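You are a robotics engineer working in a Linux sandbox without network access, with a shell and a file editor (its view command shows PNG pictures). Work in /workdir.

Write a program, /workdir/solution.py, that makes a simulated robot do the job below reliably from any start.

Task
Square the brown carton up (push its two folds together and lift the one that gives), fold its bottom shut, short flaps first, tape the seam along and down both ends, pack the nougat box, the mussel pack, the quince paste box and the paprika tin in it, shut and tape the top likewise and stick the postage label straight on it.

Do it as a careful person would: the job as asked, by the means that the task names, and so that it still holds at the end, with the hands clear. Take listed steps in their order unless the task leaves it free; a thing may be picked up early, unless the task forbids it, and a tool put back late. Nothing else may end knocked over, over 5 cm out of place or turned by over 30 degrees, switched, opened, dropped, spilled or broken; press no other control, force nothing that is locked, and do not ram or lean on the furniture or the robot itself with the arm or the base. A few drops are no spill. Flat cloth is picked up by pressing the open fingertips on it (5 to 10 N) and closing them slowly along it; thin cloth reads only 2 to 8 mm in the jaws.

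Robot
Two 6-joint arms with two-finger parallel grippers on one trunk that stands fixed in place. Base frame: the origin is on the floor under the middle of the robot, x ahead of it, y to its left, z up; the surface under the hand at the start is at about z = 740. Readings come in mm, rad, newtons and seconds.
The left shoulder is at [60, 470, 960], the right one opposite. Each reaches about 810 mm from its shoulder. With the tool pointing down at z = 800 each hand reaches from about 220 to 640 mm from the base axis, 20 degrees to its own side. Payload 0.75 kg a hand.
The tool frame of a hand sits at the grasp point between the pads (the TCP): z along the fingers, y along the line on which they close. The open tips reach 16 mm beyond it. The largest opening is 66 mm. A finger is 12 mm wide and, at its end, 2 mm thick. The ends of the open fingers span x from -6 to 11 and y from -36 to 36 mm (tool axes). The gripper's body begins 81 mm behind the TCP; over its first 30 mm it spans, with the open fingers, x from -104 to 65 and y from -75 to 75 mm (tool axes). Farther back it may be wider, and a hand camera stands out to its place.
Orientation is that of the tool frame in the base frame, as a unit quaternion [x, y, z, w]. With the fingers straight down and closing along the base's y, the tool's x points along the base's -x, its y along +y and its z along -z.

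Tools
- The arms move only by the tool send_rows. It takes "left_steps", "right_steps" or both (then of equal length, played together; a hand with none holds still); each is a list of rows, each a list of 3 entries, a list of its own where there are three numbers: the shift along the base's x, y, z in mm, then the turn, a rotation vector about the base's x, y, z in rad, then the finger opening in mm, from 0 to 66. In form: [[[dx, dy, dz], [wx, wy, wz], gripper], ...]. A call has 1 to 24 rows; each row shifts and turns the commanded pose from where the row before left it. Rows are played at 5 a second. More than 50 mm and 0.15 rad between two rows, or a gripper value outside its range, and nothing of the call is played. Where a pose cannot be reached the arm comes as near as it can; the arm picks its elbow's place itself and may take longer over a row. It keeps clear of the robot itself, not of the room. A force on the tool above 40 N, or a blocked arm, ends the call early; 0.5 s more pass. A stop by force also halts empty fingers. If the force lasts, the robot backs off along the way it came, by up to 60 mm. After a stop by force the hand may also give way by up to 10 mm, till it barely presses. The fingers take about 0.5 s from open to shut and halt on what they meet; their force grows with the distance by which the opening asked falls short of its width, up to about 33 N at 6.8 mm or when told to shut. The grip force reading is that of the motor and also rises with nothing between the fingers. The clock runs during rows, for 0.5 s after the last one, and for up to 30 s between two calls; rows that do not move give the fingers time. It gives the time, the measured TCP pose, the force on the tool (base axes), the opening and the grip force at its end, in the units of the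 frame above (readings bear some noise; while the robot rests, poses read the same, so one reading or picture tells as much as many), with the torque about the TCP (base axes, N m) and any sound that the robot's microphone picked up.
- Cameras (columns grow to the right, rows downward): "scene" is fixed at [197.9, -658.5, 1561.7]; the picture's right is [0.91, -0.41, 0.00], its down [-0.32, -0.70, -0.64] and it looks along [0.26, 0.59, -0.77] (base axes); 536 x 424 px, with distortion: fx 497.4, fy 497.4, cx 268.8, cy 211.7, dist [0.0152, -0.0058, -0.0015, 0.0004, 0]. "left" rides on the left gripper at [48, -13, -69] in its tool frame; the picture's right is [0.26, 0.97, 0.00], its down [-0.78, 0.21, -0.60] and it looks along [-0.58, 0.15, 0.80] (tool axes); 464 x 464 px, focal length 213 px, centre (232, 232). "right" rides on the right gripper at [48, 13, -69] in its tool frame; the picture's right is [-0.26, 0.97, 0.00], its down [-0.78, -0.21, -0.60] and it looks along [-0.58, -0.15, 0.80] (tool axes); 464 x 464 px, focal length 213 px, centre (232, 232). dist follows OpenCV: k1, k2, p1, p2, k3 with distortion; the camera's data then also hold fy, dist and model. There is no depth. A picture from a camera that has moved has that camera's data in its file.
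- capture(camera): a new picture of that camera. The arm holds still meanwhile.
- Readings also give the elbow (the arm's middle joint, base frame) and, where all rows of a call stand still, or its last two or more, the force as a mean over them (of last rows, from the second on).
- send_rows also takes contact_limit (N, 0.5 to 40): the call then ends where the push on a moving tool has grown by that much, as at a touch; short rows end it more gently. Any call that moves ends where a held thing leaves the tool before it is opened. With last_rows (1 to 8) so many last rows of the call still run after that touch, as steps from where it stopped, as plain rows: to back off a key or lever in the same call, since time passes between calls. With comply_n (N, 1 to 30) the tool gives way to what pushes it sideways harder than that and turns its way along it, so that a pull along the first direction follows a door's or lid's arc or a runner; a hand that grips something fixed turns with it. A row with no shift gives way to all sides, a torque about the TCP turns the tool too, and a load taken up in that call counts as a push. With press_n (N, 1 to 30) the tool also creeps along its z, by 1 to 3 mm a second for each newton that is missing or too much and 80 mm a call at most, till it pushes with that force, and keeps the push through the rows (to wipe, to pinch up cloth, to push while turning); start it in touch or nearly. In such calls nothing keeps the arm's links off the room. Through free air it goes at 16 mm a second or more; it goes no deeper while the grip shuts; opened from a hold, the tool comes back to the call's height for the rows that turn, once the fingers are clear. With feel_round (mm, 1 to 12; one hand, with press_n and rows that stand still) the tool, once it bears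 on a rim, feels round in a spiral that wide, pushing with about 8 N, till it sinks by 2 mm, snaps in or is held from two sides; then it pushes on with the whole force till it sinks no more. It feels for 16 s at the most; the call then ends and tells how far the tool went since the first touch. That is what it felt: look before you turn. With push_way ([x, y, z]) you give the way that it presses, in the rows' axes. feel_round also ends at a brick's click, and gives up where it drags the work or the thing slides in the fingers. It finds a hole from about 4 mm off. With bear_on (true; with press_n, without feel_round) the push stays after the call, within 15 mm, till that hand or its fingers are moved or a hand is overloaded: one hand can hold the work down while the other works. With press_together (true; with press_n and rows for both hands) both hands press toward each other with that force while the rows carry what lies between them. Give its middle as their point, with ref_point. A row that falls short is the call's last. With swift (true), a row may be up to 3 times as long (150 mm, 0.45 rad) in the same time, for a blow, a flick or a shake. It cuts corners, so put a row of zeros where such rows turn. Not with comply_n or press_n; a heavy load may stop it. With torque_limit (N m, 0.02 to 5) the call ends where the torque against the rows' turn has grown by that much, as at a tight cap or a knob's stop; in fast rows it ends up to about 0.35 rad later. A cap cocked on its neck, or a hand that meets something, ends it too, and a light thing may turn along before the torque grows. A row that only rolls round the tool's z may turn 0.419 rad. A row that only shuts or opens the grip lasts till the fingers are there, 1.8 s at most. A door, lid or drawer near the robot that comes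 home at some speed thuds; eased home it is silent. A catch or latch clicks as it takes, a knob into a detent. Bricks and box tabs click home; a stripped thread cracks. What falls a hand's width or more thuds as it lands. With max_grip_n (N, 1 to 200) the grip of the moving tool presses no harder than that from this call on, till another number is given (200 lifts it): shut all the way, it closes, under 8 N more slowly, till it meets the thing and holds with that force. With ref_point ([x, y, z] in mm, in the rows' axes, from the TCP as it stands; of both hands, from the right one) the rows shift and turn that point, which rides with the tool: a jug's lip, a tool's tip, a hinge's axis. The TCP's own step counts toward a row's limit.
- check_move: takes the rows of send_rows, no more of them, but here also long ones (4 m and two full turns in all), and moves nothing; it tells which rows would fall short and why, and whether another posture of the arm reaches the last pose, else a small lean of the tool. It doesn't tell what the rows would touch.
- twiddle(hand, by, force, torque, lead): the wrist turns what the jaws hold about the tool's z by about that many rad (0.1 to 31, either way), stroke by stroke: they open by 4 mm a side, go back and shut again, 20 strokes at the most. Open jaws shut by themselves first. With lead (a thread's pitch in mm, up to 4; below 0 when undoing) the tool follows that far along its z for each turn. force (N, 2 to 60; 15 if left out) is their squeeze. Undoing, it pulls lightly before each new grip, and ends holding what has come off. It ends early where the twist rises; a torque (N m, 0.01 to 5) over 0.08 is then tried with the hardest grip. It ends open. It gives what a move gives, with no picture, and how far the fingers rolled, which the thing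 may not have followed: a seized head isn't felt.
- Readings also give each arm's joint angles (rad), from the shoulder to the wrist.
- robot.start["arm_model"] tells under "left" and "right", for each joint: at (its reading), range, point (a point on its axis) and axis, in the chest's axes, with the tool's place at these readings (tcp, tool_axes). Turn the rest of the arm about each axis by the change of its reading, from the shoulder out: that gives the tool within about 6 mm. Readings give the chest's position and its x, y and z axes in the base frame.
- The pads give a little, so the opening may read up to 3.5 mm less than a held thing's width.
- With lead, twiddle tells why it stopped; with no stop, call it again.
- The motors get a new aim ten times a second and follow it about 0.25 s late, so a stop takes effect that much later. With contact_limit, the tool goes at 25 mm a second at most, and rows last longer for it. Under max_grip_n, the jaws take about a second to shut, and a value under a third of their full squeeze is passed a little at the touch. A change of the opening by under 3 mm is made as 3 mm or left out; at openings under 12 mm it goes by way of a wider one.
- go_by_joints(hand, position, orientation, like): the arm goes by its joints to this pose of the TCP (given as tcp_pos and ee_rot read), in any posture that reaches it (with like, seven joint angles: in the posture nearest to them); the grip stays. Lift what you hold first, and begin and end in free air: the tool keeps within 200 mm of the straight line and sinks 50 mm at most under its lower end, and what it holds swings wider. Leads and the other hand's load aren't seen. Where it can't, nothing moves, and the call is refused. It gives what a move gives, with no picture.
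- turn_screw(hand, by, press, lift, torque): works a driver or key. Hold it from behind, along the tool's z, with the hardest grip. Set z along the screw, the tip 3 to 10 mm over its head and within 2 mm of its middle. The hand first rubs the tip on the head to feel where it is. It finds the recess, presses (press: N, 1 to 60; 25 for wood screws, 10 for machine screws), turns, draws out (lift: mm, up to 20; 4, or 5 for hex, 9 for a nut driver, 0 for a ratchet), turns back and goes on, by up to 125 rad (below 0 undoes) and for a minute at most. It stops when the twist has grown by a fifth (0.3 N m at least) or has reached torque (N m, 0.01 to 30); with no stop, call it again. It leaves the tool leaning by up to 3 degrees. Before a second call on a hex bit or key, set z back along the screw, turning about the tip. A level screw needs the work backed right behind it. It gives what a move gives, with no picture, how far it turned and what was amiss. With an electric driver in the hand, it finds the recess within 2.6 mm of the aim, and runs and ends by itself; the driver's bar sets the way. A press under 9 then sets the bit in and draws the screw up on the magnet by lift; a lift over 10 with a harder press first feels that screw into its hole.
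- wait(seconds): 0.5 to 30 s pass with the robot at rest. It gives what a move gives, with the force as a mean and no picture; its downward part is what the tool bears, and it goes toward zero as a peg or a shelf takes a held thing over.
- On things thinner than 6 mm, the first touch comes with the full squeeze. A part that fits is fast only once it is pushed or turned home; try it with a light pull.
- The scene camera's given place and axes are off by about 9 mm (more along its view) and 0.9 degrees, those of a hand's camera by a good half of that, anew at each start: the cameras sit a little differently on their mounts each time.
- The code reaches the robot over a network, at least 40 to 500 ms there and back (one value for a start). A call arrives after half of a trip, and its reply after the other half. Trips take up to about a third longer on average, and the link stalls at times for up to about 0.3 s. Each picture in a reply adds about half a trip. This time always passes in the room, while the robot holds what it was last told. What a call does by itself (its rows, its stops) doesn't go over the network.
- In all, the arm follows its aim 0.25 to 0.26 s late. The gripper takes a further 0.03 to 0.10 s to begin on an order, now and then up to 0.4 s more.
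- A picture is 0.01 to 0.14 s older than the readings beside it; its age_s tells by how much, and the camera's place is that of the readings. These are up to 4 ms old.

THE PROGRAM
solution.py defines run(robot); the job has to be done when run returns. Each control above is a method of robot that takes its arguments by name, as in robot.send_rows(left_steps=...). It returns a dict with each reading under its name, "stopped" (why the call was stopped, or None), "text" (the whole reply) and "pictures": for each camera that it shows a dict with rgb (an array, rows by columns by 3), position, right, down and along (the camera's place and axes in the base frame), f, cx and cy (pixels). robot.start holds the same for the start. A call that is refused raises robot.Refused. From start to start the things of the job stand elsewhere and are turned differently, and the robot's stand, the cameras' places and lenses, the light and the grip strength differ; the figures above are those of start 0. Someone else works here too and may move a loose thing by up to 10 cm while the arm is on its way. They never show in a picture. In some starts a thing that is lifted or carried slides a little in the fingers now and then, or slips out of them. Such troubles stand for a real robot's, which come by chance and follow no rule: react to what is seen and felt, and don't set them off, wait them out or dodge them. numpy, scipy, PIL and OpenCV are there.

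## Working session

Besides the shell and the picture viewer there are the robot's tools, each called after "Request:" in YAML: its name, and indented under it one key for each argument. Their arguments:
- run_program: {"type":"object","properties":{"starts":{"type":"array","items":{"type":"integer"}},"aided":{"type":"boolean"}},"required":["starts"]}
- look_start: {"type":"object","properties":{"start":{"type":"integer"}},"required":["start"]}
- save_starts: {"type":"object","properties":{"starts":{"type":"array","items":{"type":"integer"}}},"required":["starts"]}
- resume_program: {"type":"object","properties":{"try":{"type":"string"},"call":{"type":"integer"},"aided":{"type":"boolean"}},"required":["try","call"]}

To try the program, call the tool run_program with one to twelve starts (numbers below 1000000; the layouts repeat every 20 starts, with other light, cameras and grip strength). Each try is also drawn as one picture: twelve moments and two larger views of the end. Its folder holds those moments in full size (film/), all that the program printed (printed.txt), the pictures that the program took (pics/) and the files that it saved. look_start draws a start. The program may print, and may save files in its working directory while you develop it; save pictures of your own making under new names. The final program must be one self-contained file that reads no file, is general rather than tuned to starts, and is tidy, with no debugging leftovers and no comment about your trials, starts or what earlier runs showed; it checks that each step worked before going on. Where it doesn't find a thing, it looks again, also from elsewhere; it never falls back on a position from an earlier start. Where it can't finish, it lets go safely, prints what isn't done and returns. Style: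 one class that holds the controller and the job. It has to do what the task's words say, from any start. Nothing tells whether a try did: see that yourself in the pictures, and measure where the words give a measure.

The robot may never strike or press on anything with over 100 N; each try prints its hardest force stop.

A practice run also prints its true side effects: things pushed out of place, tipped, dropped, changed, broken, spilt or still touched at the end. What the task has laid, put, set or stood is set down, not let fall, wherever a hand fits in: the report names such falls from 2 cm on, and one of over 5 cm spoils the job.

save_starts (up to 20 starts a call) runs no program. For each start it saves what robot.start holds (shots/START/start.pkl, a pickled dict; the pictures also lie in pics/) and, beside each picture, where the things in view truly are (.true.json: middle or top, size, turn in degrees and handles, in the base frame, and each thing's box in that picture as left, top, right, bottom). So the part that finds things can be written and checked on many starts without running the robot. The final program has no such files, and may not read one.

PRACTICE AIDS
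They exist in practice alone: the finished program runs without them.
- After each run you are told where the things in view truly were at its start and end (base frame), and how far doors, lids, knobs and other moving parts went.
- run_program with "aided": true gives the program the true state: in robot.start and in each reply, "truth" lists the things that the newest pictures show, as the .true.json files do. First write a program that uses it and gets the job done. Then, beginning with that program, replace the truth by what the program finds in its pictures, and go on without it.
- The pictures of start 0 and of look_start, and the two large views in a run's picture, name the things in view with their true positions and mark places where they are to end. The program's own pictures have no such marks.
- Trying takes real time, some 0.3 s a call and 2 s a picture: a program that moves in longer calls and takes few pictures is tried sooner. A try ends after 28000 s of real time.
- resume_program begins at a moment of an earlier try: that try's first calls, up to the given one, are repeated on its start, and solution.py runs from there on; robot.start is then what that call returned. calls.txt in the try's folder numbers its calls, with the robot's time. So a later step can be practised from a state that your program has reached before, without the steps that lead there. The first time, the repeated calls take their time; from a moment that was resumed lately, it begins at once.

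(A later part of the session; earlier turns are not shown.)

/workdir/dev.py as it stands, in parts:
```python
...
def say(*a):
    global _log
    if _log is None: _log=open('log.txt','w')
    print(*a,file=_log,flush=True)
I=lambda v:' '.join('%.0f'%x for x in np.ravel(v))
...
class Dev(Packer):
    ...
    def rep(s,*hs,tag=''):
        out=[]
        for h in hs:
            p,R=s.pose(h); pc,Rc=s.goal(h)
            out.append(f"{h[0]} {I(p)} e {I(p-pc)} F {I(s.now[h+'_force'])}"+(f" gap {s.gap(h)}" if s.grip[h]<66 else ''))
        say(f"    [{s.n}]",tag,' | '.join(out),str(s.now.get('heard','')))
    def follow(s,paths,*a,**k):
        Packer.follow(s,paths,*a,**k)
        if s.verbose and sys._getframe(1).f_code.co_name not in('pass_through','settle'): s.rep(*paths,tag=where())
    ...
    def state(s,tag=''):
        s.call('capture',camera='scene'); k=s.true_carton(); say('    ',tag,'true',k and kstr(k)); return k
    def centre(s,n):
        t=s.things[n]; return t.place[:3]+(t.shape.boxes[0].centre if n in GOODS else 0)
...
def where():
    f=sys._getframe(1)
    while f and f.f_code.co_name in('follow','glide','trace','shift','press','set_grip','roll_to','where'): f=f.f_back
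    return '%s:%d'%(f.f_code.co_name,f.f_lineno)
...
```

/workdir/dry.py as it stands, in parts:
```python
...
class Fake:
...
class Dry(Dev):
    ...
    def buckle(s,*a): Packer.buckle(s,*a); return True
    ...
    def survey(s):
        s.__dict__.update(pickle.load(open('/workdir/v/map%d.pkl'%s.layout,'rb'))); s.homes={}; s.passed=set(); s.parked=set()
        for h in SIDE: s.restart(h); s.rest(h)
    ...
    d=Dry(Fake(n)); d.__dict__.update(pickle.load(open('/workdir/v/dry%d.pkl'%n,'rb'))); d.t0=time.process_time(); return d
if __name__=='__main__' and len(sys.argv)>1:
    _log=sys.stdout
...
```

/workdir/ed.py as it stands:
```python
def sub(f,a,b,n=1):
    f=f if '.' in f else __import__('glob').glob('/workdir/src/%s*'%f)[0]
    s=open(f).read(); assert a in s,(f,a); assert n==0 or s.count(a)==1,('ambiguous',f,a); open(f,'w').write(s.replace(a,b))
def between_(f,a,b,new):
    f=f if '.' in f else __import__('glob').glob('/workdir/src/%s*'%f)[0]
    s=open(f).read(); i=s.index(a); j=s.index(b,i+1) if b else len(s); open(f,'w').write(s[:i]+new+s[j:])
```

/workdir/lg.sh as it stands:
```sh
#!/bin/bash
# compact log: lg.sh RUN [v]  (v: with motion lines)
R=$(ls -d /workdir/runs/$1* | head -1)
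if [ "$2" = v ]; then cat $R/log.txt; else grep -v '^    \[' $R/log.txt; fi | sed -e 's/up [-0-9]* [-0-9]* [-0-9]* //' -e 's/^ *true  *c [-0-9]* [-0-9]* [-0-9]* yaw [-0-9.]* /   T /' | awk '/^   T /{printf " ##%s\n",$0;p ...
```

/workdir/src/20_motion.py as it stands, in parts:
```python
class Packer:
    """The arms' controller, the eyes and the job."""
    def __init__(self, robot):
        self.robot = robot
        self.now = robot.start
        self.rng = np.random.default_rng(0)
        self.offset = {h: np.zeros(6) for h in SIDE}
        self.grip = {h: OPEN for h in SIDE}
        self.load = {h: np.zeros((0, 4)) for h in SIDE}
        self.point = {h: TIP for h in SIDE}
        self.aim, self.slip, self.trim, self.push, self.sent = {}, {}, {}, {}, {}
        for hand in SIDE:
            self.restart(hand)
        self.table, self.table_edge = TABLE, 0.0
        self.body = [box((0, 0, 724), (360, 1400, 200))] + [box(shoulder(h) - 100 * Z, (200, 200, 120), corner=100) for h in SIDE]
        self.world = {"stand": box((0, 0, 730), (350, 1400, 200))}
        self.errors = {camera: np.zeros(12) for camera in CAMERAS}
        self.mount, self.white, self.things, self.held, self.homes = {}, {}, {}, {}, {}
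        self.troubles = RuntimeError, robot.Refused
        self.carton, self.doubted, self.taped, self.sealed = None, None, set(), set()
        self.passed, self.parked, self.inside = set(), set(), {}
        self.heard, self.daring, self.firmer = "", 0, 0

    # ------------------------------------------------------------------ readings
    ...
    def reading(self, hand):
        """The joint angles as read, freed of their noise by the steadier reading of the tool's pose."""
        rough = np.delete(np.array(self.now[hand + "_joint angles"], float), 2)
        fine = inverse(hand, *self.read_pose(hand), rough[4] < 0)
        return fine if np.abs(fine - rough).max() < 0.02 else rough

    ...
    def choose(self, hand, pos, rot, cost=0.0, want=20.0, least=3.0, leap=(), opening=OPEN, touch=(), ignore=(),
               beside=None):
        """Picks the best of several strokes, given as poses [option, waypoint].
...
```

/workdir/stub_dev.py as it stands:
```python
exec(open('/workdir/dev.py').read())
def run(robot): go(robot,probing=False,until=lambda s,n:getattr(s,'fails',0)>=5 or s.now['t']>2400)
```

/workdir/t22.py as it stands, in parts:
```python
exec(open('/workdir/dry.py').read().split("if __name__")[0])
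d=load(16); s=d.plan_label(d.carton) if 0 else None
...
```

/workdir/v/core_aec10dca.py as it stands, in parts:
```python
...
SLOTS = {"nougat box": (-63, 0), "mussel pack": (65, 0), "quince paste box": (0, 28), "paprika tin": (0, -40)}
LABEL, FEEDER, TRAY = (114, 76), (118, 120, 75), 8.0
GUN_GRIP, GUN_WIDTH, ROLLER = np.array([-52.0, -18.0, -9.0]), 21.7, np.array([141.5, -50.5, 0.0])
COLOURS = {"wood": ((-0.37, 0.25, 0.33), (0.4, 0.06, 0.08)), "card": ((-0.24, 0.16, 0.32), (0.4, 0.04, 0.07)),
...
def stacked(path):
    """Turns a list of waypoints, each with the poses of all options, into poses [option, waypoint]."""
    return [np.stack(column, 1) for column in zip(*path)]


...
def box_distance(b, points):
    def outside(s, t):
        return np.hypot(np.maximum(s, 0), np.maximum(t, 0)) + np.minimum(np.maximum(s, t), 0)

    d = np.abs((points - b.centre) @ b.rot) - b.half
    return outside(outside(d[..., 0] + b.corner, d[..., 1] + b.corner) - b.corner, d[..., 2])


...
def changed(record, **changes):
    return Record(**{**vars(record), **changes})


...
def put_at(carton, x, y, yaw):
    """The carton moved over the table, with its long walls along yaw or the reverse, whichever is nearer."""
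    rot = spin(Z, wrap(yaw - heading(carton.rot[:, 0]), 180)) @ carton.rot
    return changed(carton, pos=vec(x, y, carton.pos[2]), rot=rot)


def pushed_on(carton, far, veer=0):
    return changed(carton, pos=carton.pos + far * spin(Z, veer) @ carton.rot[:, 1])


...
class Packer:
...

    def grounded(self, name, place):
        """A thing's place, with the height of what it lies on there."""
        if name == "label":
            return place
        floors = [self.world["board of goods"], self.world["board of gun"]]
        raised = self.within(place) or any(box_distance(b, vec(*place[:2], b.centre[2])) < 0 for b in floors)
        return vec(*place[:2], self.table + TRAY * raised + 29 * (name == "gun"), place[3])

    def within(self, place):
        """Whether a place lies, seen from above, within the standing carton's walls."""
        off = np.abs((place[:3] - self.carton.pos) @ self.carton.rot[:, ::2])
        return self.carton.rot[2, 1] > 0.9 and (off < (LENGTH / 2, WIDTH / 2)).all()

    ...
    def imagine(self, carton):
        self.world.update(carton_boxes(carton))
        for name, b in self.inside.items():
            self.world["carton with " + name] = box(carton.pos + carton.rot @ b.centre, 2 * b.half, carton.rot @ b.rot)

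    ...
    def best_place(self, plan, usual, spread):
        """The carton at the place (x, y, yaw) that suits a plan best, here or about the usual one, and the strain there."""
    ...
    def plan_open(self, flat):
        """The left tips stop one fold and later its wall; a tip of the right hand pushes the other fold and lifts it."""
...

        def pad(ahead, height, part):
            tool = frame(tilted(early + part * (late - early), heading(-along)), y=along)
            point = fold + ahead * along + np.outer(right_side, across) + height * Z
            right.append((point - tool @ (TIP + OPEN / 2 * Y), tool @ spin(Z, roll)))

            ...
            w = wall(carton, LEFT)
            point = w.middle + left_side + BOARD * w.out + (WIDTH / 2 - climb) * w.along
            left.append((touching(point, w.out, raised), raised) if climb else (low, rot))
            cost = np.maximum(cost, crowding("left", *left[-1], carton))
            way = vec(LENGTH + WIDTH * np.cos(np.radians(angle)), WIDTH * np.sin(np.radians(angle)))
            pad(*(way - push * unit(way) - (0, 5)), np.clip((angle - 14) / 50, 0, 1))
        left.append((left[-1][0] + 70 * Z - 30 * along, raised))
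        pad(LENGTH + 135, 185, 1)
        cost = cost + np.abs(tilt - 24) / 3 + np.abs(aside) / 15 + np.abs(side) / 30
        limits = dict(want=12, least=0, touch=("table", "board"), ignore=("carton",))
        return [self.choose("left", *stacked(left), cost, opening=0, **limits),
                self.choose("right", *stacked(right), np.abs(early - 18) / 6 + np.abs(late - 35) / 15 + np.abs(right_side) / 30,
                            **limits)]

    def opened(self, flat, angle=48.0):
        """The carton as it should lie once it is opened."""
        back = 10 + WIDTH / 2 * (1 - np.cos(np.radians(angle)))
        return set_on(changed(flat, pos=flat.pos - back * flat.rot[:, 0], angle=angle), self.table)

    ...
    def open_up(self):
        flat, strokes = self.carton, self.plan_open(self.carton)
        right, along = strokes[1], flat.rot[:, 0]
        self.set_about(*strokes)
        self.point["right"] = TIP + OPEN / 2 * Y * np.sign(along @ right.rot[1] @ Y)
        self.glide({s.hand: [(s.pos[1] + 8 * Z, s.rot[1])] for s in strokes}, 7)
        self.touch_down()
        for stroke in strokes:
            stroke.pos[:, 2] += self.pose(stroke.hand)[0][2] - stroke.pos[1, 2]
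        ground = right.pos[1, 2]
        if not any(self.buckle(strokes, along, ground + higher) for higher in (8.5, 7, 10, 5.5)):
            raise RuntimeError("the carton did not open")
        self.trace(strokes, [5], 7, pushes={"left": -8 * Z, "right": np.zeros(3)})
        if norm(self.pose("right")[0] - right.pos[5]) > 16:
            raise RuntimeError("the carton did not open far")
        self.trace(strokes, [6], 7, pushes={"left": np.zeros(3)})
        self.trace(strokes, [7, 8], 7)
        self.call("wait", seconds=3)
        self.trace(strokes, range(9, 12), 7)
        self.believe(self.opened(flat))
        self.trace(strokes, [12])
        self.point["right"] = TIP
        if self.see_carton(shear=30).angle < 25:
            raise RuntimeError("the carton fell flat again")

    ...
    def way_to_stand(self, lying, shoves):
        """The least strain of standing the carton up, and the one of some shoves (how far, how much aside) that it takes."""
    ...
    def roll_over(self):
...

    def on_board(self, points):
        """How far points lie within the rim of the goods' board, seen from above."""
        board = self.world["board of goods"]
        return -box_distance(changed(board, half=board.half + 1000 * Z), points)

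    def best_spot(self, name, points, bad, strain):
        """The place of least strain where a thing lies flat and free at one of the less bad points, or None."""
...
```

```bash
cd /workdir; export OMP_NUM_THREADS=1 OPENBLAS_NUM_THREADS=1; rm -rf old/src_114; cp -r src old/src_114; cat > e1.py <<'E'
exec(open('/workdir/ed.py').read())
sub('70','''    def on_board(self, points):
        """How far points lie within the rim of the goods' board, seen from above."""
        board = self.world["board of goods"]
        return -box_distance(changed(board, half=board.half + 1000 * Z), points)

''','')
sub('30','''    def grounded(self, name, place):''','''    def on_board(self, points, names=("goods",)):
        """How far points lie within the rim of a board, seen from above."""
        boards = [self.world["board of " + name] for name in names]
        return -np.min([box_distance(changed(b, half=b.half + 1000 * Z), points) for b in boards], 0)

    def grounded(self, name, place):''')
sub('30','''        floors = [self.world["board of goods"], self.world["board of gun"]]
        raised = self.within(place) or any(box_distance(b, vec(*place[:2], b.centre[2])) < 0 for b in floors)
''','''        raised = self.within(place) or self.on_board(place[:3], BOARDS) > 0
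''')
sub('00','''LABEL, FEEDER, TRAY = (114, 76), (118, 120, 75), 8.0
''','''LABEL, FEEDER, BOARDS, TRAY = (114, 76), (118, 120, 75), ("goods", "gun"), 8.0
''')
sub('50','''        def pad(ahead, height, part):''','''        def off_boards(ahead, side):
            return np.where(self.on_board(fold + ahead * along + np.outer(side, across), BOARDS) < -10, 0, np.inf)

        def pad(ahead, height, part):''')
sub('50','''        cost = cost + np.abs(tilt - 24) / 3 + np.abs(aside) / 15 + np.abs(side) / 30
''','''        cost = cost + np.abs(tilt - 24) / 3 + np.abs(aside) / 15 + np.abs(side) / 30 + off_boards(0, side)
        right_cost = np.abs(early - 18) / 6 + np.abs(late - 35) / 15 + np.abs(right_side) / 30 + off_boards(377, right_side)
''')
sub('50','''                self.choose("right", *stacked(right), np.abs(early - 18) / 6 + np.abs(late - 35) / 15 + np.abs(right_side) / 30,
                            **limits)]''','''                self.choose("right", *stacked(right), right_cost, **limits)]''')
sub('50','''        ground = right.pos[1, 2]
        if not any(self.buckle(strokes, along, ground + higher) for higher in (8.5, 7, 10, 5.5)):
''','''        self.fold_heights = np.roll(self.fold_heights, 1)
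        if not any(self.buckle(strokes, along, height) for height in right.pos[1, 2] + self.fold_heights):
''')
sub('20','''        self.heard, self.daring, self.firmer = "", 0, 0
''','''        self.heard, self.daring, self.firmer, self.fold_heights = "", 0, 0, (7, 10, 5.5, 8.5)
''')
E
python3 e1.py; cat > t24.py <<'E'
exec(open('/workdir/dry.py').read().split("if __name__")[0])
_log=open('/dev/null','w')
for n in map(int,sys.argv[1:]):
    d=Dry(Fake(n)); d.layout=n; d.t0=0; d.survey()
    def whole_plan(flat): return d.plan_open(flat) + [d.way_to_stand(pushed_on(d.opened(flat, 44.0), -10), [(100, -8)])]
    try:
        pl,l=Packer.best_place(d,whole_plan,(420,-230,-75),(45,70,20)); k=put_at(d.carton,*pl); d.imagine(k)
        print(n,I(pl),'%.1f'%l,'daring',d.daring,['%.1f'%s.strain for s in whole_plan(k)],flush=True)
    except RuntimeError as e: print(n,e)
E
(python3 t24.py $(seq 0 9) > v/a.txt &  python3 t24.py $(seq 10 19) > v/b.txt; wait); cat v/a.txt v/b.txt
```

```text
0 439 -285 -68 5.5 daring 0 ['1.9', '0.0', '2.7']
1 464 -243 -62 1.1 daring 0 ['0.2', '0.0', '0.9']
2 453 -196 -77 2.0 daring 0 ['0.0', '0.0', '2.0']
3 430 -228 -86 3.9 daring 0 ['0.7', '0.0', '3.2']
4 454 -169 -91 5.8 daring 0 ['0.1', '1.0', '4.7']
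5 362 -292 -90 7.8 daring 0 ['2.9', '0.0', '4.9']
6 501 -156 -82 1.1 daring 0 ['0.0', '0.0', '1.1']
7 379 -250 -82 4.0 daring 0 ['0.0', '0.0', '4.0']
8 451 -199 -71 1.9 daring 0 ['0.7', '0.0', '1.2']
9 448 -193 -70 1.9 daring 0 ['0.7', '0.0', '1.2']
10 354 -345 -88 11.4 daring 0 ['3.9', '0.0', '7.5']
11 416 -202 -82 17.6 daring 0 ['4.9', '0.0', '8.6']
12 503 -206 -67 1.0 daring 0 ['0.1', '0.0', '0.9']
13 452 -249 -52 3.6 daring 0 ['0.5', '0.0', '0.8']
14 394 -161 -90 4.0 daring 0 ['0.0', '0.0', '4.0']
15 414 -163 -89 3.1 daring 0 ['0.0', '0.0', '3.1']
16 436 -296 -56 9.9 daring 0 ['3.4', '0.0', '4.3']
17 496 -211 -69 2.4 daring 0 ['0.8', '0.0', '1.3']
18 421 -298 -67 3.8 daring 0 ['2.0', '0.0', '1.7']
19 404 -310 -82 5.7 daring 0 ['2.5', '0.0', '3.2']
```

```bash
cd /workdir; for r in 165 179 167; do echo "#### $r"; W=210 ./lg.sh 114_start$r v | awk '/^== turning/{p=1} /^== packing/{p=0} p' | grep -v "^    \[.*\(drag\|sink\)" | head -60; done
```

```text
#### 165
== turning it over t 572
  place 332 -238 -3 strain 3.3 now 370 -231 -13 strain 9.6 (12 s)
CK roll_over  call 302 t 585
   [310] fit 0.32 c 372 -230 860 yaw -12.8 th 90 fl 90 90 90 90 | 0 0 0 0 (lrs, 0 s) ##   T th 87 fl 90 90 90 91 | 1 -0 0 -1  err 0 1 0 -0.6
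    [311] roll_over:2243 l 388 -127 848 e -2 2 -0 F -10 14 4 gap 0.0 | r 349 -334 842 e 2 -1 0 F -6 0 6 
    [314] roll_over:2245 l 386 -142 847 e -0 -1 -1 F -14 18 3 gap 0.0 | r 349 -322 841 e -1 -0 -0 F -3 -1 -2 
    [315] roll_over:2246 l 387 -142 847 e 1 -1 -1 F -6 29 4 gap 0.0 | r 350 -322 841 e 0 0 -0 F -2 -17 -6 
    [316] roll_over:2251 l 385 -143 854 e -2 -1 -16 F 6 10 -12 gap 0.0 | r 347 -320 861 e -2 1 -2 F 3 -15 -9 
    [317] roll_over:2251 l 382 -143 857 e -5 -1 -31 F 17 -8 -16 gap 0.0 | r 342 -317 880 e -6 4 -1 F 2 -12 -9 
    [318] roll_over:2251 l 381 -142 861 e -6 -0 -42 F 18 -10 -18 gap 0.0 | r 341 -316 892 e -7 5 -3 F 2 -9 -9 
    [319] roll_over:2251 l 381 -141 861 e -6 1 -48 F 19 -12 -18 gap 0.0 | r 343 -317 898 e -5 4 -1 F -11 -8 8 
    [320] roll_over:2251 l 383 -140 862 e -4 2 -44 F 25 -16 -6 gap 0.0 | r 345 -318 895 e -4 3 -1 F -10 -10 8 
    [321] roll_over:2251 l 386 -140 865 e -0 2 -29 F 19 -8 -3 gap 0.0 | r 348 -320 883 e -1 0 0 F -8 -12 10 
    [322] roll_over:2251 l 386 -144 879 e -1 -2 -20 F 11 2 -12 gap 0.0 | r 348 -321 886 e -2 -0 -0 F -7 -12 -5 
    [323] roll_over:2251 l 385 -143 875 e -1 -1 -18 F 17 -4 1 gap 0.0 | r 351 -321 883 e 1 -1 0 F -9 -11 11 
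    [324] roll_over:2251 l 384 -144 875 e -3 -2 -17 F 14 -0 0 gap 0.0 | r 352 -322 882 e 0 -1 -1 F -4 -15 -6 
    [325] roll_over:2251 l 384 -144 875 e -3 -2 -16 F 14 -1 1 gap 0.0 | r 354 -323 882 e 1 -0 -1 F -4 -14 -6 
    [326] roll_over:2251 l 382 -144 869 e -5 -2 -12 F 3 12 0 gap 0.0 | r 352 -322 873 e -1 1 -3 F 6 -15 -8 
    [327] roll_over:2251 l 383 -144 869 e -4 -2 -5 F 4 11 3 gap 0.0 | r 351 -322 870 e -1 -0 -2 F 7 -17 -7 
    [328] roll_over:2251 l 383 -145 869 e -4 -3 -1 F 2 15 4 gap 0.0 | r 349 -321 865 e -1 -0 -3 F 6 -17 -8 
    [341] roll_over:2257 l 385 -143 816 e -1 -1 -2 F -6 6 4 gap 0.0 | r 352 -321 814 e 2 -0 -2 F -4 -1 5 
    [342] roll_over:2258 l 396 -101 881 e 1 2 -2 F 12 -17 -5 gap 0.0 | r 342 -362 878 e 1 -2 -3 F 1 0 -8 
    [344] travel:1215 l 297 -88 1064 e -1 -2 -2 F 5 -8 -1 
   [348] fit 0.45 c 386 -236 860 yaw -12.3 th 90 fl 90 90 90 90 | 0 0 0 0 (lrs, 2 s) ##   T th 87 fl 90 90 90 90 | -0 -0 0 -1  err -2 -0 0 -0.6
  place 358 -267 -10 strain 7.1 now 386 -236 -12 strain 11.7 (13 s)
CK roll_over  call 349 t 658
   [356] fit 0.31 c 387 -235 860 yaw -11.9 th 90 fl 90 90 90 90 | 0 0 0 0 (lrs, 0 s) ##   T th 87 fl 90 90 90 90 | -0 -0 1 -1  err -1 1 0 -0.2
    [357] roll_over:2243 l 404 -134 849 e -2 1 0 F -13 16 2 gap 0.0 | r 366 -339 841 e 2 -0 -0 F -7 1 5 
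    [361] roll_over:2245 l 401 -146 848 e -2 0 -1 F -14 20 2 gap 0.0 | r 365 -327 841 e -1 0 0 F -3 -1 -6 
    [362] roll_over:2246 l 402 -147 848 e -1 -1 -0 F 2 20 2 gap 0.0 | r 366 -326 842 e -1 0 0 F -4 -16 -7 
    [363] roll_over:2251 l 400 -147 857 e -2 -0 -13 F 4 13 -10 gap 0.0 | r 365 -326 862 e -2 1 -1 F 5 -17 -9 
    [364] roll_over:2251 l 400 -148 862 e -3 -1 -26 F 15 -4 -13 gap 0.0 | r 360 -323 880 e -6 4 -1 F 3 -13 -9 
    [365] roll_over:2251 l 397 -146 864 e -5 1 -39 F 19 -11 -16 gap 0.0 | r 358 -321 893 e -7 5 -1 F 2 -7 -9 
    [366] roll_over:2251 l 399 -146 869 e -4 1 -40 F 20 -8 -16 gap 0.0 | r 359 -321 898 e -7 4 -1 F -10 -11 7 
  [367] STOPPED stopped in row 3 (left hand): the force on the tool passed its limit at 40 N (the readings are from after the stop); the commanded pose is n
  FAILED roll_over  : stopped in row 3 (left hand): the force on the tool passed its limit at 40 N (the readings are from after the stop); the commanded pose is now the measured one @ follow:970 < glide:989 < t
    [368] withdraw:1588 r 344 -383 926 e 1 0 2 F -2 3 -9 
    [369] withdraw:1588 l 399 -87 905 e -0 2 -6 F 14 -16 -3 gap 0.0 
    [371] travel:1215 l 312 -92 1065 e -2 -1 -1 F 4 -5 -3 
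   [375] fit 0.48 c 392 -239 860 yaw -20.5 th 90 fl 90 90 90 90 | 0 0 0 0 (lrs, 2 s) ##   T th 87 fl 90 90 90 90 | -0 -0 1 -1  err -2 1 0 -0.2
  place 356 -248 -2 strain 5.1 now 392 -239 -21 strain inf (14 s)
CK drag 356 -248 call 376 t 708
   [384] fit 0.32 c 393 -239 860 yaw -20.0 th 90 fl 90 90 90 90 | 0 0 0 0 (lrs, 0 s) ##   T th 87 fl 90 90 90 90 | -0 -0 1 -1  err -1 -0 0 0.3
   [395] fit 0.38 c 383 -226 860 yaw -21.3 th 90 fl 90 90 90 90 | 0 0 0 0 (lrs, 0 s) ##   T th 87 fl 90 90 90 90 | -1 -0 1 -1  err -2 1 0 -0.9
CK drag 356 -248 call 396 t 732
   [403] fit 0.34 c 383 -224 860 yaw -21.7 th 90 fl 90 90 90 90 | 0 0 0 0 (lrs, 0 s) ##   T th 87 fl 90 90 90 90 | -1 -0 1 -1  err -2 2 0 -1.2
   [414] fit 0.38 c 383 -224 860 yaw -21.6 th 90 fl 90 90 90 90 | 0 0 0 0 (lrs, 1 s) ##   T th 87 fl 90 90 90 90 | -1 -0 1 -1  err -1 1 0 -1.3
CK drag 356 -248 call 415 t 754
   [423] fit 0.34 c 382 -223 860 yaw -21.6 th 90 fl 90 90 90 90 | 0 0 0 0 (lrs, 0 s) ##   T th 87 fl 90 90 90 90 | -1 -0 1 -1  err -2 2 0 -1.3
   [436] fit 0.40 c 380 -224 860 yaw -20.8 th 90 fl 90 90 90 90 | 0 0 0 0 (lrs, 1 s) ##   T th 87 fl 90 90 90 90 | -1 -0 1 -1  err -1 0 0 -1.4
CK drag 356 -248 call 437 t 779
   [444] fit 0.33 c 380 -223 860 yaw -21.0 th 90 fl 90 90 90 90 | 0 0 0 0 (lrs, 0 s) ##   T th 87 fl 90 90 90 90 | -1 -0 1 -1  err -2 2 0 -1.6
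   [457] fit 0.38 c 378 -227 860 yaw -18.2 th 90 fl 90 90 90 90 | 0 0 0 0 (lrs, 1 s) ##   T th 87 fl 90 90 90 90 | -0 -0 2 -1  err -1 1 0 -1.0
CK drag 356 -248 call 458 t 802
   [466] fit 0.31 c 377 -226 860 yaw -18.6 th 90 fl 90 90 90 90 | 0 0 0 0 (lrs, 1 s) ##   T th 87 fl 90 90 90 90 | -0 -0 2 -1  err -3 2 0 -1.4
   [479] fit 0.36 c 365 -234 860 yaw -9.9 th 90 fl 90 90 90 90 | 0 0 0 0 (lrs, 1 s) ##   T th 87 fl 90 90 90 90 | 2 -0 -0 -1  err -1 1 0 -0.3
CK roll_over  call 480 t 827
   [489] fit 0.34 c 368 -234 860 yaw -9.6 th 90 fl 90 90 90 90 | 0 0 0 0 (lrs, 0 s) ##   T th 87 fl 90 90 90 90 | 2 -0 -0 -1  err 1 1 0 0.0
    [490] roll_over:2243 l 375 -131 850 e -3 0 1 F -8 13 4 gap 0.0 | r 349 -338 844 e 2 -0 2 F -6 0 6 
    [492] roll_over:2245 l 378 -141 845 e 3 2 -3 F -10 20 2 gap 0.0 | r 349 -326 841 e 0 -0 -1 F 3 -6 2 
#### 179
== turning it over t 670
  place 378 -211 2 strain 2.0 now 350 -189 -19 strain 8.0 (8 s)
CK roll_over  call 323 t 679
   [332] fit 0.24 c 352 -187 860 yaw -19.6 th 90 fl 90 90 90 90 | 0 0 0 0 (lrs, 0 s) ##   T th 87 fl 90 90 90 90 | 1 0 1 -0  err -1 4 0 -1.0
   [332] fit 0.24 c 352 -187 860 yaw -19.6 th 90 fl 90 90 90 90 | 0 0 0 0 (lrs, 1 s) ##   T th 87 fl 90 90 90 90 | 1 0 1 -0  err -1 4 0 -1.0
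    [333] roll_over:2243 l 382 -90 846 e 1 -1 -0 F -9 12 4 gap 0.0 | r 317 -287 846 e -0 1 0 F -6 -1 6 
    [334] roll_over:2245 l 377 -100 846 e 1 0 0 F -10 14 4 gap 0.0 | r 322 -276 845 e 1 1 -1 F -6 -4 5 
    [335] roll_over:2246 l 376 -102 846 e -1 -2 -0 F -3 24 3 gap 0.0 | r 323 -275 846 e 2 2 1 F -13 -12 6 
    [336] roll_over:2251 l 377 -101 865 e 1 1 -3 F 5 15 -8 gap 0.0 | r 323 -274 866 e 2 1 -1 F -7 -19 -11 
    [337] roll_over:2251 l 376 -101 885 e 0 1 -1 F 4 13 -8 gap 0.0 | r 325 -275 885 e 1 1 1 F -14 -10 4 
    [338] roll_over:2251 l 375 -102 900 e -1 0 -1 F 4 13 -7 gap 0.0 | r 326 -277 897 e 1 -1 -0 F -12 -11 3 
    [339] roll_over:2251 l 375 -102 905 e -1 -0 -1 F 8 9 -7 gap 0.0 | r 326 -277 901 e 1 -1 1 F -3 -12 6 
    [340] roll_over:2251 l 369 -107 907 e -7 -5 3 F 4 10 6 gap 0.0 | r 328 -278 894 e 5 -3 -1 F 1 -15 4 
    [341] roll_over:2251 l 370 -107 900 e -6 -5 8 F 5 12 8 gap 0.0 | r 333 -281 888 e 10 -7 6 F 5 -22 12 
    [342] roll_over:2251 l 372 -107 909 e -4 -5 13 F 2 15 -2 gap 0.0 | r 325 -274 885 e 3 -0 -1 F -2 -17 -7 
    [343] roll_over:2251 l 372 -105 903 e -4 -3 12 F 6 10 7 gap 0.0 | r 321 -272 880 e -1 2 -2 F -1 -13 3 
    [344] roll_over:2251 l 374 -104 898 e -2 -2 8 F -0 20 7 gap 0.0 | r 319 -272 881 e -1 2 -1 F -2 -14 -14 
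    [345] roll_over:2251 l 378 -101 896 e 2 1 8 F 0 22 8 gap 0.0 | r 320 -271 889 e 1 3 8 F -2 -14 -3 
  [346] STOPPED stopped in row 3 (right hand): the arm was blocked (hand on something outside); the commanded pose is now the measured one
  FAILED roll_over  : stopped in row 3 (right hand): the arm was blocked (hand on something outside); the commanded pose is now the measured one @ follow:970 < glide:989 < trace:993 < roll_over:2251
    [347] withdraw:1588 r 291 -329 907 e -0 -0 -3 F 6 -1 -11 
    [348] withdraw:1588 l 386 -41 927 e -3 -1 -4 F 10 -13 -4 gap 0.0 
    [350] travel:1215 l 235 -63 1056 e -4 -1 -4 F -0 4 1 
   [354] fit 0.37 c 333 -173 860 yaw -33.0 th 90 fl 90 90 90 90 | 0 0 0 0 (lrs, 2 s) ##   T th 87 fl 90 90 90 90 | 1 -1 1 -0  err -3 1 -4 0.1
  place 395 -196 1 strain 1.8 now 333 -173 -33 strain inf (7 s)
CK drag 395 -196 call 355 t 745
   [363] fit 0.25 c 335 -172 860 yaw -33.7 th 90 fl 90 90 90 90 | 0 0 0 0 (lrs, 0 s) ##   T th 87 fl 90 90 90 90 | 1 -1 1 -0  err -1 2 -4 -0.6
   [363] fit 0.25 c 333 -176 860 yaw -33.8 th 90 fl 90 90 90 90 | 0 0 0 0 (lrs, 1 s) ##   T th 87 fl 90 90 90 90 | 1 -1 1 -0  err -3 -2 -4 -0.7
   [374] fit 0.35 c 391 -198 860 yaw -0.5 th 90 fl 90 90 90 90 | 0 0 0 0 (lrs, 1 s) ##   T th 87 fl 90 90 90 90 | -0 -1 1 -0  err -3 1 0 -0.5
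CK roll_over  call 375 t 774
   [383] fit 0.26 c 396 -199 860 yaw -1.8 th 90 fl 90 90 90 90 | 0 0 0 0 (lrs, 1 s) ##   T th 87 fl 90 90 90 90 | -0 -1 1 -0  err 3 -0 0 -1.7
   [383] fit 0.26 c 396 -199 860 yaw -1.8 th 90 fl 90 90 90 90 | 0 0 0 0 (lrs, 1 s) ##   T th 87 fl 90 90 90 90 | -0 -1 1 -0  err 3 -0 0 -1.7
    [384] roll_over:2243 l 391 -95 846 e -0 -2 -1 F -9 13 4 gap 0.0 | r 391 -304 842 e 1 -1 1 F -7 0 5 
    [385] roll_over:2245 l 391 -105 845 e -1 1 -1 F -11 13 3 gap 0.0 | r 391 -292 840 e 1 -1 -1 F 5 -2 -2 
    [386] roll_over:2246 l 391 -107 846 e -0 -2 -1 F -12 30 4 gap 0.0 | r 389 -291 839 e -0 0 -1 F 5 -16 -1 
    [387] roll_over:2251 l 390 -107 860 e -2 0 -8 F 6 8 -9 gap 0.0 | r 388 -290 862 e -2 1 0 F 8 -15 -8 
    [388] roll_over:2251 l 390 -107 878 e -1 0 -8 F 3 12 -9 gap 0.0 | r 388 -290 878 e -1 1 -1 F 8 -12 -8 
    [389] roll_over:2251 l 390 -106 889 e -1 1 -12 F 1 14 -9 gap 0.0 | r 385 -289 893 e -3 2 -1 F 7 -14 -7 
    [390] roll_over:2251 l 391 -107 898 e -1 0 -8 F 1 14 -9 gap 0.0 | r 386 -290 896 e -2 1 -3 F -9 -12 6 
    [391] roll_over:2251 l 392 -108 899 e 1 -1 -5 F 7 10 4 gap 0.0 | r 387 -290 892 e -2 0 -2 F -8 -16 6 
    [392] roll_over:2251 l 393 -108 889 e 1 -1 -3 F -2 18 4 gap 0.0 | r 388 -290 879 e -1 -0 -3 F -8 -16 6 
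    [393] roll_over:2251 l 392 -108 890 e 0 -1 -6 F 4 12 -6 gap 0.0 | r 388 -290 882 e -2 -0 -4 F -2 -16 -8 
    [394] roll_over:2251 l 391 -108 889 e 0 -1 -2 F 4 12 5 gap 0.0 | r 389 -290 880 e -0 -1 -2 F -6 -16 5 
    [395] roll_over:2251 l 391 -108 888 e -0 -1 -2 F -2 18 5 gap 0.0 | r 390 -291 877 e -1 -0 -4 F -2 -16 -8 
    [396] roll_over:2251 l 391 -108 888 e -0 -2 -0 F 3 13 4 gap 0.0 | r 390 -291 876 e -1 -1 -4 F -2 -16 -8 
    [397] roll_over:2251 l 391 -109 880 e -0 -2 2 F 2 12 6 gap 0.0 | r 391 -292 867 e -1 -1 -4 F 8 -16 -9 
    [398] roll_over:2251 l 391 -109 875 e -1 -3 2 F 3 13 5 gap 0.0 | r 388 -292 862 e -2 -1 -4 F 8 -17 -9 
    [399] roll_over:2251 l 391 -109 868 e -1 -2 0 F 1 13 5 gap 0.0 | r 388 -292 858 e -1 -1 -4 F 8 -16 -10 
    [412] roll_over:2257 l 394 -109 815 e 2 -2 -1 F 2 -2 2 gap 0.0 | r 391 -292 810 e 2 -1 -0 F -1 -3 6 
    [413] roll_over:2258 l 390 -65 874 e -1 1 -6 F 9 -12 -6 gap 0.0 | r 388 -332 871 e -1 -1 -4 F 9 -0 -9 
    [415] travel:1215 l 278 -62 1052 e -3 -1 -4 F -0 2 0 
   [419] fit 0.35 c 392 -196 788 yaw -178.7 th 90 fl 90 90 90 90 | 0 3 3 3 (lrs, 3 s) ##   T th 87 fl 90 90 90 90 | 0 -1 0 -0  err -0 3 0 2.2
#### 167
== turning it over t 591
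  place 389 -170 -3 strain 2.2 now 362 -157 -20 strain 6.3 (10 s)
CK roll_over  call 278 t 603
   [287] fit 0.27 c 363 -156 860 yaw -18.7 th 90 fl 90 90 90 90 | 0 0 0 0 (lrs, 0 s) ##   T th 87 fl 90 90 90 90 | 1 1 0 -1  err -1 1 0 1.5
    [288] roll_over:2243 l 395 -54 846 e 0 4 -2 F -8 10 3 gap 0.0 | r 326 -256 847 e 0 -0 0 F -8 -3 6 
    [292] roll_over:2245 l 388 -71 844 e -3 -1 -3 F -10 11 3 gap 0.0 | r 330 -243 844 e 0 1 -2 F -7 -4 4 
    [293] roll_over:2246 l 389 -72 843 e -2 -3 -4 F -5 26 3 gap 0.0 | r 330 -242 845 e 0 2 -2 F -13 -17 2 
    [294] roll_over:2251 l 389 -71 861 e -1 1 -7 F 4 17 -8 gap 0.0 | r 330 -241 869 e -1 1 1 F -8 -17 -8 
    [295] roll_over:2251 l 390 -72 880 e 1 0 -6 F 5 16 -7 gap 0.0 | r 332 -243 884 e -0 0 -1 F -15 -15 4 
    [296] roll_over:2251 l 391 -72 896 e 1 1 -5 F 5 16 -7 gap 0.0 | r 335 -244 896 e 2 -0 -1 F -14 -15 4 
    [297] roll_over:2251 l 390 -72 905 e -0 1 -3 F 6 17 -6 gap 0.0 | r 336 -245 899 e 3 -1 -2 F -5 -17 5 
    [298] roll_over:2251 l 385 -76 905 e -5 -3 0 F 2 19 5 gap 0.0 | r 338 -246 893 e 6 -3 -3 F 2 -16 1 
    [299] roll_over:2251 l 386 -75 895 e -4 -2 3 F 5 18 8 gap 0.0 | r 341 -247 885 e 10 -5 2 F 2 -22 10 
    [300] roll_over:2251 l 388 -78 910 e -2 -5 13 F 5 13 -1 gap 0.0 | r 332 -242 883 e 2 -0 -4 F 1 -14 -16 
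    [301] roll_over:2251 l 388 -77 902 e -2 -5 11 F 10 11 11 gap 0.0 | r 330 -242 877 e 0 -0 -5 F 1 -15 3 
    [302] roll_over:2251 l 392 -75 900 e 2 -3 9 F 10 12 8 gap 0.0 | r 329 -240 882 e -0 2 -0 F -3 -14 -12 
    [303] roll_over:2251 l 396 -73 900 e 7 -0 11 F 9 13 8 gap 0.0 | r 330 -239 891 e 2 3 9 F -2 -14 -0 
  [304] STOPPED stopped in row 3 (right hand): the arm was blocked (hand on something outside); the commanded pose is now the measured one
  FAILED roll_over  : stopped in row 3 (right hand): the arm was blocked (hand on something outside); the commanded pose is now the measured one @ follow:970 < glide:989 < trace:993 < roll_over:2251
    [305] withdraw:1588 r 298 -294 909 e -0 -0 -4 F 7 2 -11 
    [306] withdraw:1588 l 405 -11 931 e -3 -1 -1 F 9 -11 -4 gap 0.0 
    [308] travel:1215 l 248 -30 1055 e -3 -0 -6 F 0 -2 4 
   [312] fit 0.48 c 341 -139 860 yaw -35.8 th 90 fl 90 90 90 90 | 0 0 0 0 (lrs, 3 s) ##   T th 87 fl 90 90 90 90 | 1 -0 0 -1  err -3 -0 -4 -0.3
  place 387 -174 -3 strain 2.2 now 341 -139 -36 strain inf (9 s)
CK drag 387 -174 call 313 t 671
   [320] fit 0.27 c 342 -139 860 yaw -36.1 th 90 fl 90 90 90 90 | 0 0 0 0 (lrs, 1 s) ##   T th 87 fl 90 90 90 90 | 1 -0 0 -1  err -2 -1 -4 -0.6
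   [333] fit 0.36 c 386 -174 860 yaw -8.5 th 90 fl 90 90 90 90 | 0 0 0 0 (lrs, 1 s) ##   T th 87 fl 90 90 90 90 | 1 -0 2 -1  err -2 -1 0 -0.3
CK roll_over  call 334 t 703
   [342] fit 0.33 c 389 -174 860 yaw -9.0 th 90 fl 90 90 90 90 | 0 0 0 0 (lrs, 0 s) ##   T th 87 fl 90 90 90 90 | 1 -0 2 -1  err 1 -1 0 -0.9
    [343] roll_over:2243 l 398 -71 844 e -0 -0 -3 F -8 10 5 gap 0.0 | r 369 -276 840 e -1 3 -1 F -6 -1 7 
    [346] roll_over:2245 l 394 -83 846 e -2 -1 -1 F -8 11 4 gap 0.0 | r 372 -269 839 e -0 -2 -2 F -7 -2 7 
    [347] roll_over:2246 l 394 -85 846 e -3 -2 -1 F -7 27 5 gap 0.0 | r 373 -267 839 e 1 -1 -2 F -10 -17 6 
    [348] roll_over:2251 l 392 -86 859 e -4 -1 -9 F 2 15 -10 gap 0.0 | r 373 -268 863 e 1 -1 1 F 5 -12 -8 
    [349] roll_over:2251 l 391 -87 876 e -5 -2 -10 F 2 15 -9 gap 0.0 | r 371 -269 882 e 0 -2 1 F 6 -16 -6 
    [350] roll_over:2251 l 392 -86 893 e -4 -1 -8 F 2 16 -10 gap 0.0 | r 369 -268 894 e -1 -1 -1 F 3 -15 -8 
    [351] roll_over:2251 l 393 -86 903 e -3 -1 -5 F 2 15 -8 gap 0.0 | r 369 -268 896 e -1 -1 -3 F -10 -14 6 
    [352] roll_over:2251 l 395 -86 904 e -1 -1 -1 F 6 13 4 gap 0.0 | r 370 -267 893 e -1 -1 -3 F -10 -15 5 
    [353] roll_over:2251 l 395 -87 891 e -1 -2 -1 F 6 13 6 gap 0.0 | r 371 -268 880 e -1 -2 -3 F -9 -15 6 
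    [354] roll_over:2251 l 393 -86 894 e -3 -1 -2 F 5 13 -5 gap 0.0 | r 373 -268 884 e 1 -2 -3 F -6 -16 -6 
    [355] roll_over:2251 l 393 -87 890 e -3 -2 -2 F 4 15 3 gap 0.0 | r 374 -268 879 e 2 -2 -4 F -10 -16 5 
    [356] roll_over:2251 l 393 -87 890 e -3 -2 -2 F 3 14 4 gap 0.0 | r 374 -268 880 e 0 -1 -3 F -5 -13 -7 
    [357] roll_over:2251 l 392 -87 888 e -4 -2 -2 F 2 14 4 gap 0.0 | r 377 -269 880 e 1 -1 -3 F -5 -16 -7 
    [358] roll_over:2251 l 391 -88 880 e -5 -3 1 F 4 11 5 gap 0.0 | r 375 -269 874 e -0 -1 -1 F -0 -14 -6 
    [359] roll_over:2251 l 390 -88 873 e -5 -3 -0 F 6 11 4 gap 0.0 | r 373 -268 871 e -1 -1 -1 F 10 -14 -6 
    [360] roll_over:2251 l 389 -88 866 e -7 -3 -2 F -0 16 4 gap 0.0 | r 370 -267 866 e -2 -0 -2 F 8 -13 -7 
    [366] roll_over:2257 l 393 -89 847 e -3 -4 2 F -0 4 7 gap 0.0 | r 370 -268 843 e -2 -1 -0 F -5 -2 9 
    [367] roll_over:2258 l 399 -46 879 e -2 -1 -2 F 9 -10 -5 gap 0.0 | r 365 -308 877 e -1 -2 -4 F 9 2 -6 
    [369] travel:1215 l 272 -48 1057 e -2 -2 -3 F -1 11 -4 
   [373] fit 0.33 c 450 -191 789 yaw 171.1 th 90 fl 90 90 90 90 | 3 0 -3 0 (lrs, 3 s) ##   T th 87 fl 90 90 90 90 | 1 -0 0 -1  err 1 -3 0 0.4
```

```bash
cd /workdir; cat > solution.py <<'E'
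exec(open('/workdir/dev.py').read())
def follow2(s,paths,*a,**k):
    try: Packer.follow(s,paths,*a,**k)
    finally:
        w=where()
        if sys._getframe(2).f_code.co_name in('trace','roll_over') and len(paths)==2:
            s.rep(*paths,tag=w)
            for h in SIDE: say('        ',h,'q',np.round(s.reading(h),2),'err',I(1000*(s.reading(h)-s.aim[h])),'M',s.now[h+'_moment'])
            s.state()
Dev.follow=follow2
def run(robot):
    d=Dev(robot); d.verbose=True
    try: d.roll_over()
    except Exception as e: say(traceback.format_exc()[-300:])
E
sed -n '/^def joint_drag/,/^def [a-z]*(/p;/^def joint_give/,/^$/p' src/10_math.py | head -60
```

```text
def joint_drag(hand, q):
    """How far each joint sags under the arm's weight, and how far its friction makes it trail (rad)."""
    elbow, wrist, _, rot = links(hand, q)
    lever = 0.35 * elbow + 0.65 * wrist + 32 * rot[:, 2] - shoulder(hand)
    weight = np.hypot(lever[0], lever[1]) / 400
    return vec(0, 26 * weight, 4, 0, 1, 0) / 1000, vec(3.6, 7.5 + 13 * weight, 7.2, 3.6, 4.5, 4.3) / 1000


def joint_give(hand, q, force, point):
def joint_give(hand, q, force, point):
    """How far the joints give when a point of the tool (in its own frame) pushes with a force."""
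    """How far the joints give when a point of the tool (in its own frame) pushes with a force."""
    pos, rot = forward(hand, np.vstack([q, q + 1e-5 * np.eye(6)]))
    pos, rot = forward(hand, np.vstack([q, q + 1e-5 * np.eye(6)]))
    places = pos + rot @ point
    places = pos + rot @ point
    return (places[1:] - places[0]) @ force / 1e-2 / STIFFNESS
    return (places[1:] - places[0]) @ force / 1e-2 / STIFFNESS



def between(start, end, count):
```

Request:
resume_program:
  try: "114_start167"
  call: 278
  aided: true

```text
start 167: the program ran to its end; ended at 655 s after 46 calls; force stops 1, the hardest at 40 N; side effects: carton is still touched; carton back is still touched; carton front bottom is still touched; picture: runs/115_start167/film.png
truly, at the start (base frame, mm): brown carton middle [395.0, -170.0, 742.0], turned -86.0 degrees; nougat box middle [430.0, 270.0, 759.0], turned -168.0 degrees; brown carton inside top [353.0, -173.0, 816.0], turned -86.0 degrees; mussel pack middle [460.0, 189.0, 762.0], turned -173.0 degrees; quince paste box middle [355.0, 68.0, 766.0], turned -174.0 degrees; paprika tin middle [334.0, 186.0, 781.0], turned -164.0 degrees; postage label middle [481.0, 76.0, 823.0], turned -170.0 degrees; brown carton left bottom flap middle [312.0, -143.0, 748.0], turned to 0.0 degrees (shut 90.0, open 0.0); brown carton left wall middle [393.0, -138.0, 748.0], turned to 2.0 degrees (shut 90.0, open 0.0); brown carton front bottom flap middle [310.0, -176.0, 742.0], turned to 0.0 degrees (shut 90.0, open 0.0); label feeder middle [485.0, 51.0, 785.0], turned -170.0 degrees; brown carton left top flap middle [474.0, -132.0, 748.0], turned to 0.0 degrees (shut 90.0, open 0.0); parcel board middle [418.0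, 141.0, 744.0], turned -170.0 degrees; brown carton front top flap middle [480.0, -164.0, 742.0], turned to 0.0 degrees (shut 90.0, open 0.0); brown carton back bottom flap middle [320.0, -321.0, 751.0], turned to 0.0 degrees (shut 90.0, open 0.0); brown carton back wall middle [405.0, -315.0, 751.0], turned to 178.0 degrees (shut 90.0, open 0.0)
truly, at the end (base frame, mm): brown carton middle [330.0, -202.0, 888.0], turned -37.0 degrees; nougat box middle [430.0, 270.0, 759.0], turned -168.0 degrees; brown carton inside top [385.0, -157.0, 934.0], turned -37.0 degrees; mussel pack middle [460.0, 189.0, 762.0], turned -173.0 degrees; quince paste box middle [355.0, 68.0, 766.0], turned -174.0 degrees; paprika tin middle [334.0, 186.0, 781.0], turned -164.0 degrees; postage label middle [481.0, 76.0, 823.0], turned -170.0 degrees; brown carton back wall middle [427.0, -90.0, 900.0], turned to 92.7 degrees (shut 90.0, open 0.0); brown carton front bottom flap middle [363.0, -188.0, 936.0], turned to 90.3 degrees (shut 90.0, open 0.0); brown carton back top flap middle [408.0, -65.0, 821.0], turned to 0.3 degrees (shut 90.0, open 0.0); brown carton back bottom flap middle [415.0, -133.0, 941.0], turned to 89.9 degrees (shut 90.0, open 0.0); brown carton left bottom flap middle [335.0, -122.0, 960.0], turned to 90.0 degrees (shut 90.0, open 0.0); brown carton right wall middle [458.0, -206.0, 856.0], turned to 87.3 degrees (shut 90.0, open 0.0); brown carton front top flap middle [314.0, -172.0, 810.0], turned to 8.7 degrees (shut 90.0, open 0.0); brown carton left wall middle [298.0, -87.0, 932.0], turned to 87.3 degrees (shut 90.0, open 0.0); brown carton left top flap middle [280.0, -62.0, 857.0], turned to -1.2 degrees (shut 90.0, open 0.0)
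truly, parts that move: brown carton left bottom flap turns from 90 (shut) to 0 (open) degrees: 0 at the start, 0 to 151.6 on the way, 90 at the end; brown carton left wall turns from 90 (shut) to 0 (open) degrees: 2 at the start, 2 to 135 on the way, 87.3 at the end; brown carton front bottom flap turns from 90 (shut) to 0 (open) degrees: 0 at the start, -1.2 to 90.4 on the way, 90.3 at the end; brown carton left top flap turns from 90 (shut) to 0 (open) degrees: 0 at the start, -1.4 to 0 on the way, -1.2 at the end; brown carton front top flap turns from 90 (shut) to 0 (open) degrees: 0 at the start, -0.7 to 9.6 on the way, 8.7 at the end; brown carton back bottom flap turns from 90 (shut) to 0 (open) degrees: 0 at the start, -10.7 to 90.3 on the way, 89.9 at the end; brown carton back wall turns from 90 (shut) to 0 (open) degrees: 178 at the start, 45 to 178 on the way, 92.7 at the end; brown carton back top flap turns from 90 (shut) to 0 (open) degrees: 0 at the start, 0 to 1.8 on the way, 0.3 at the end
```

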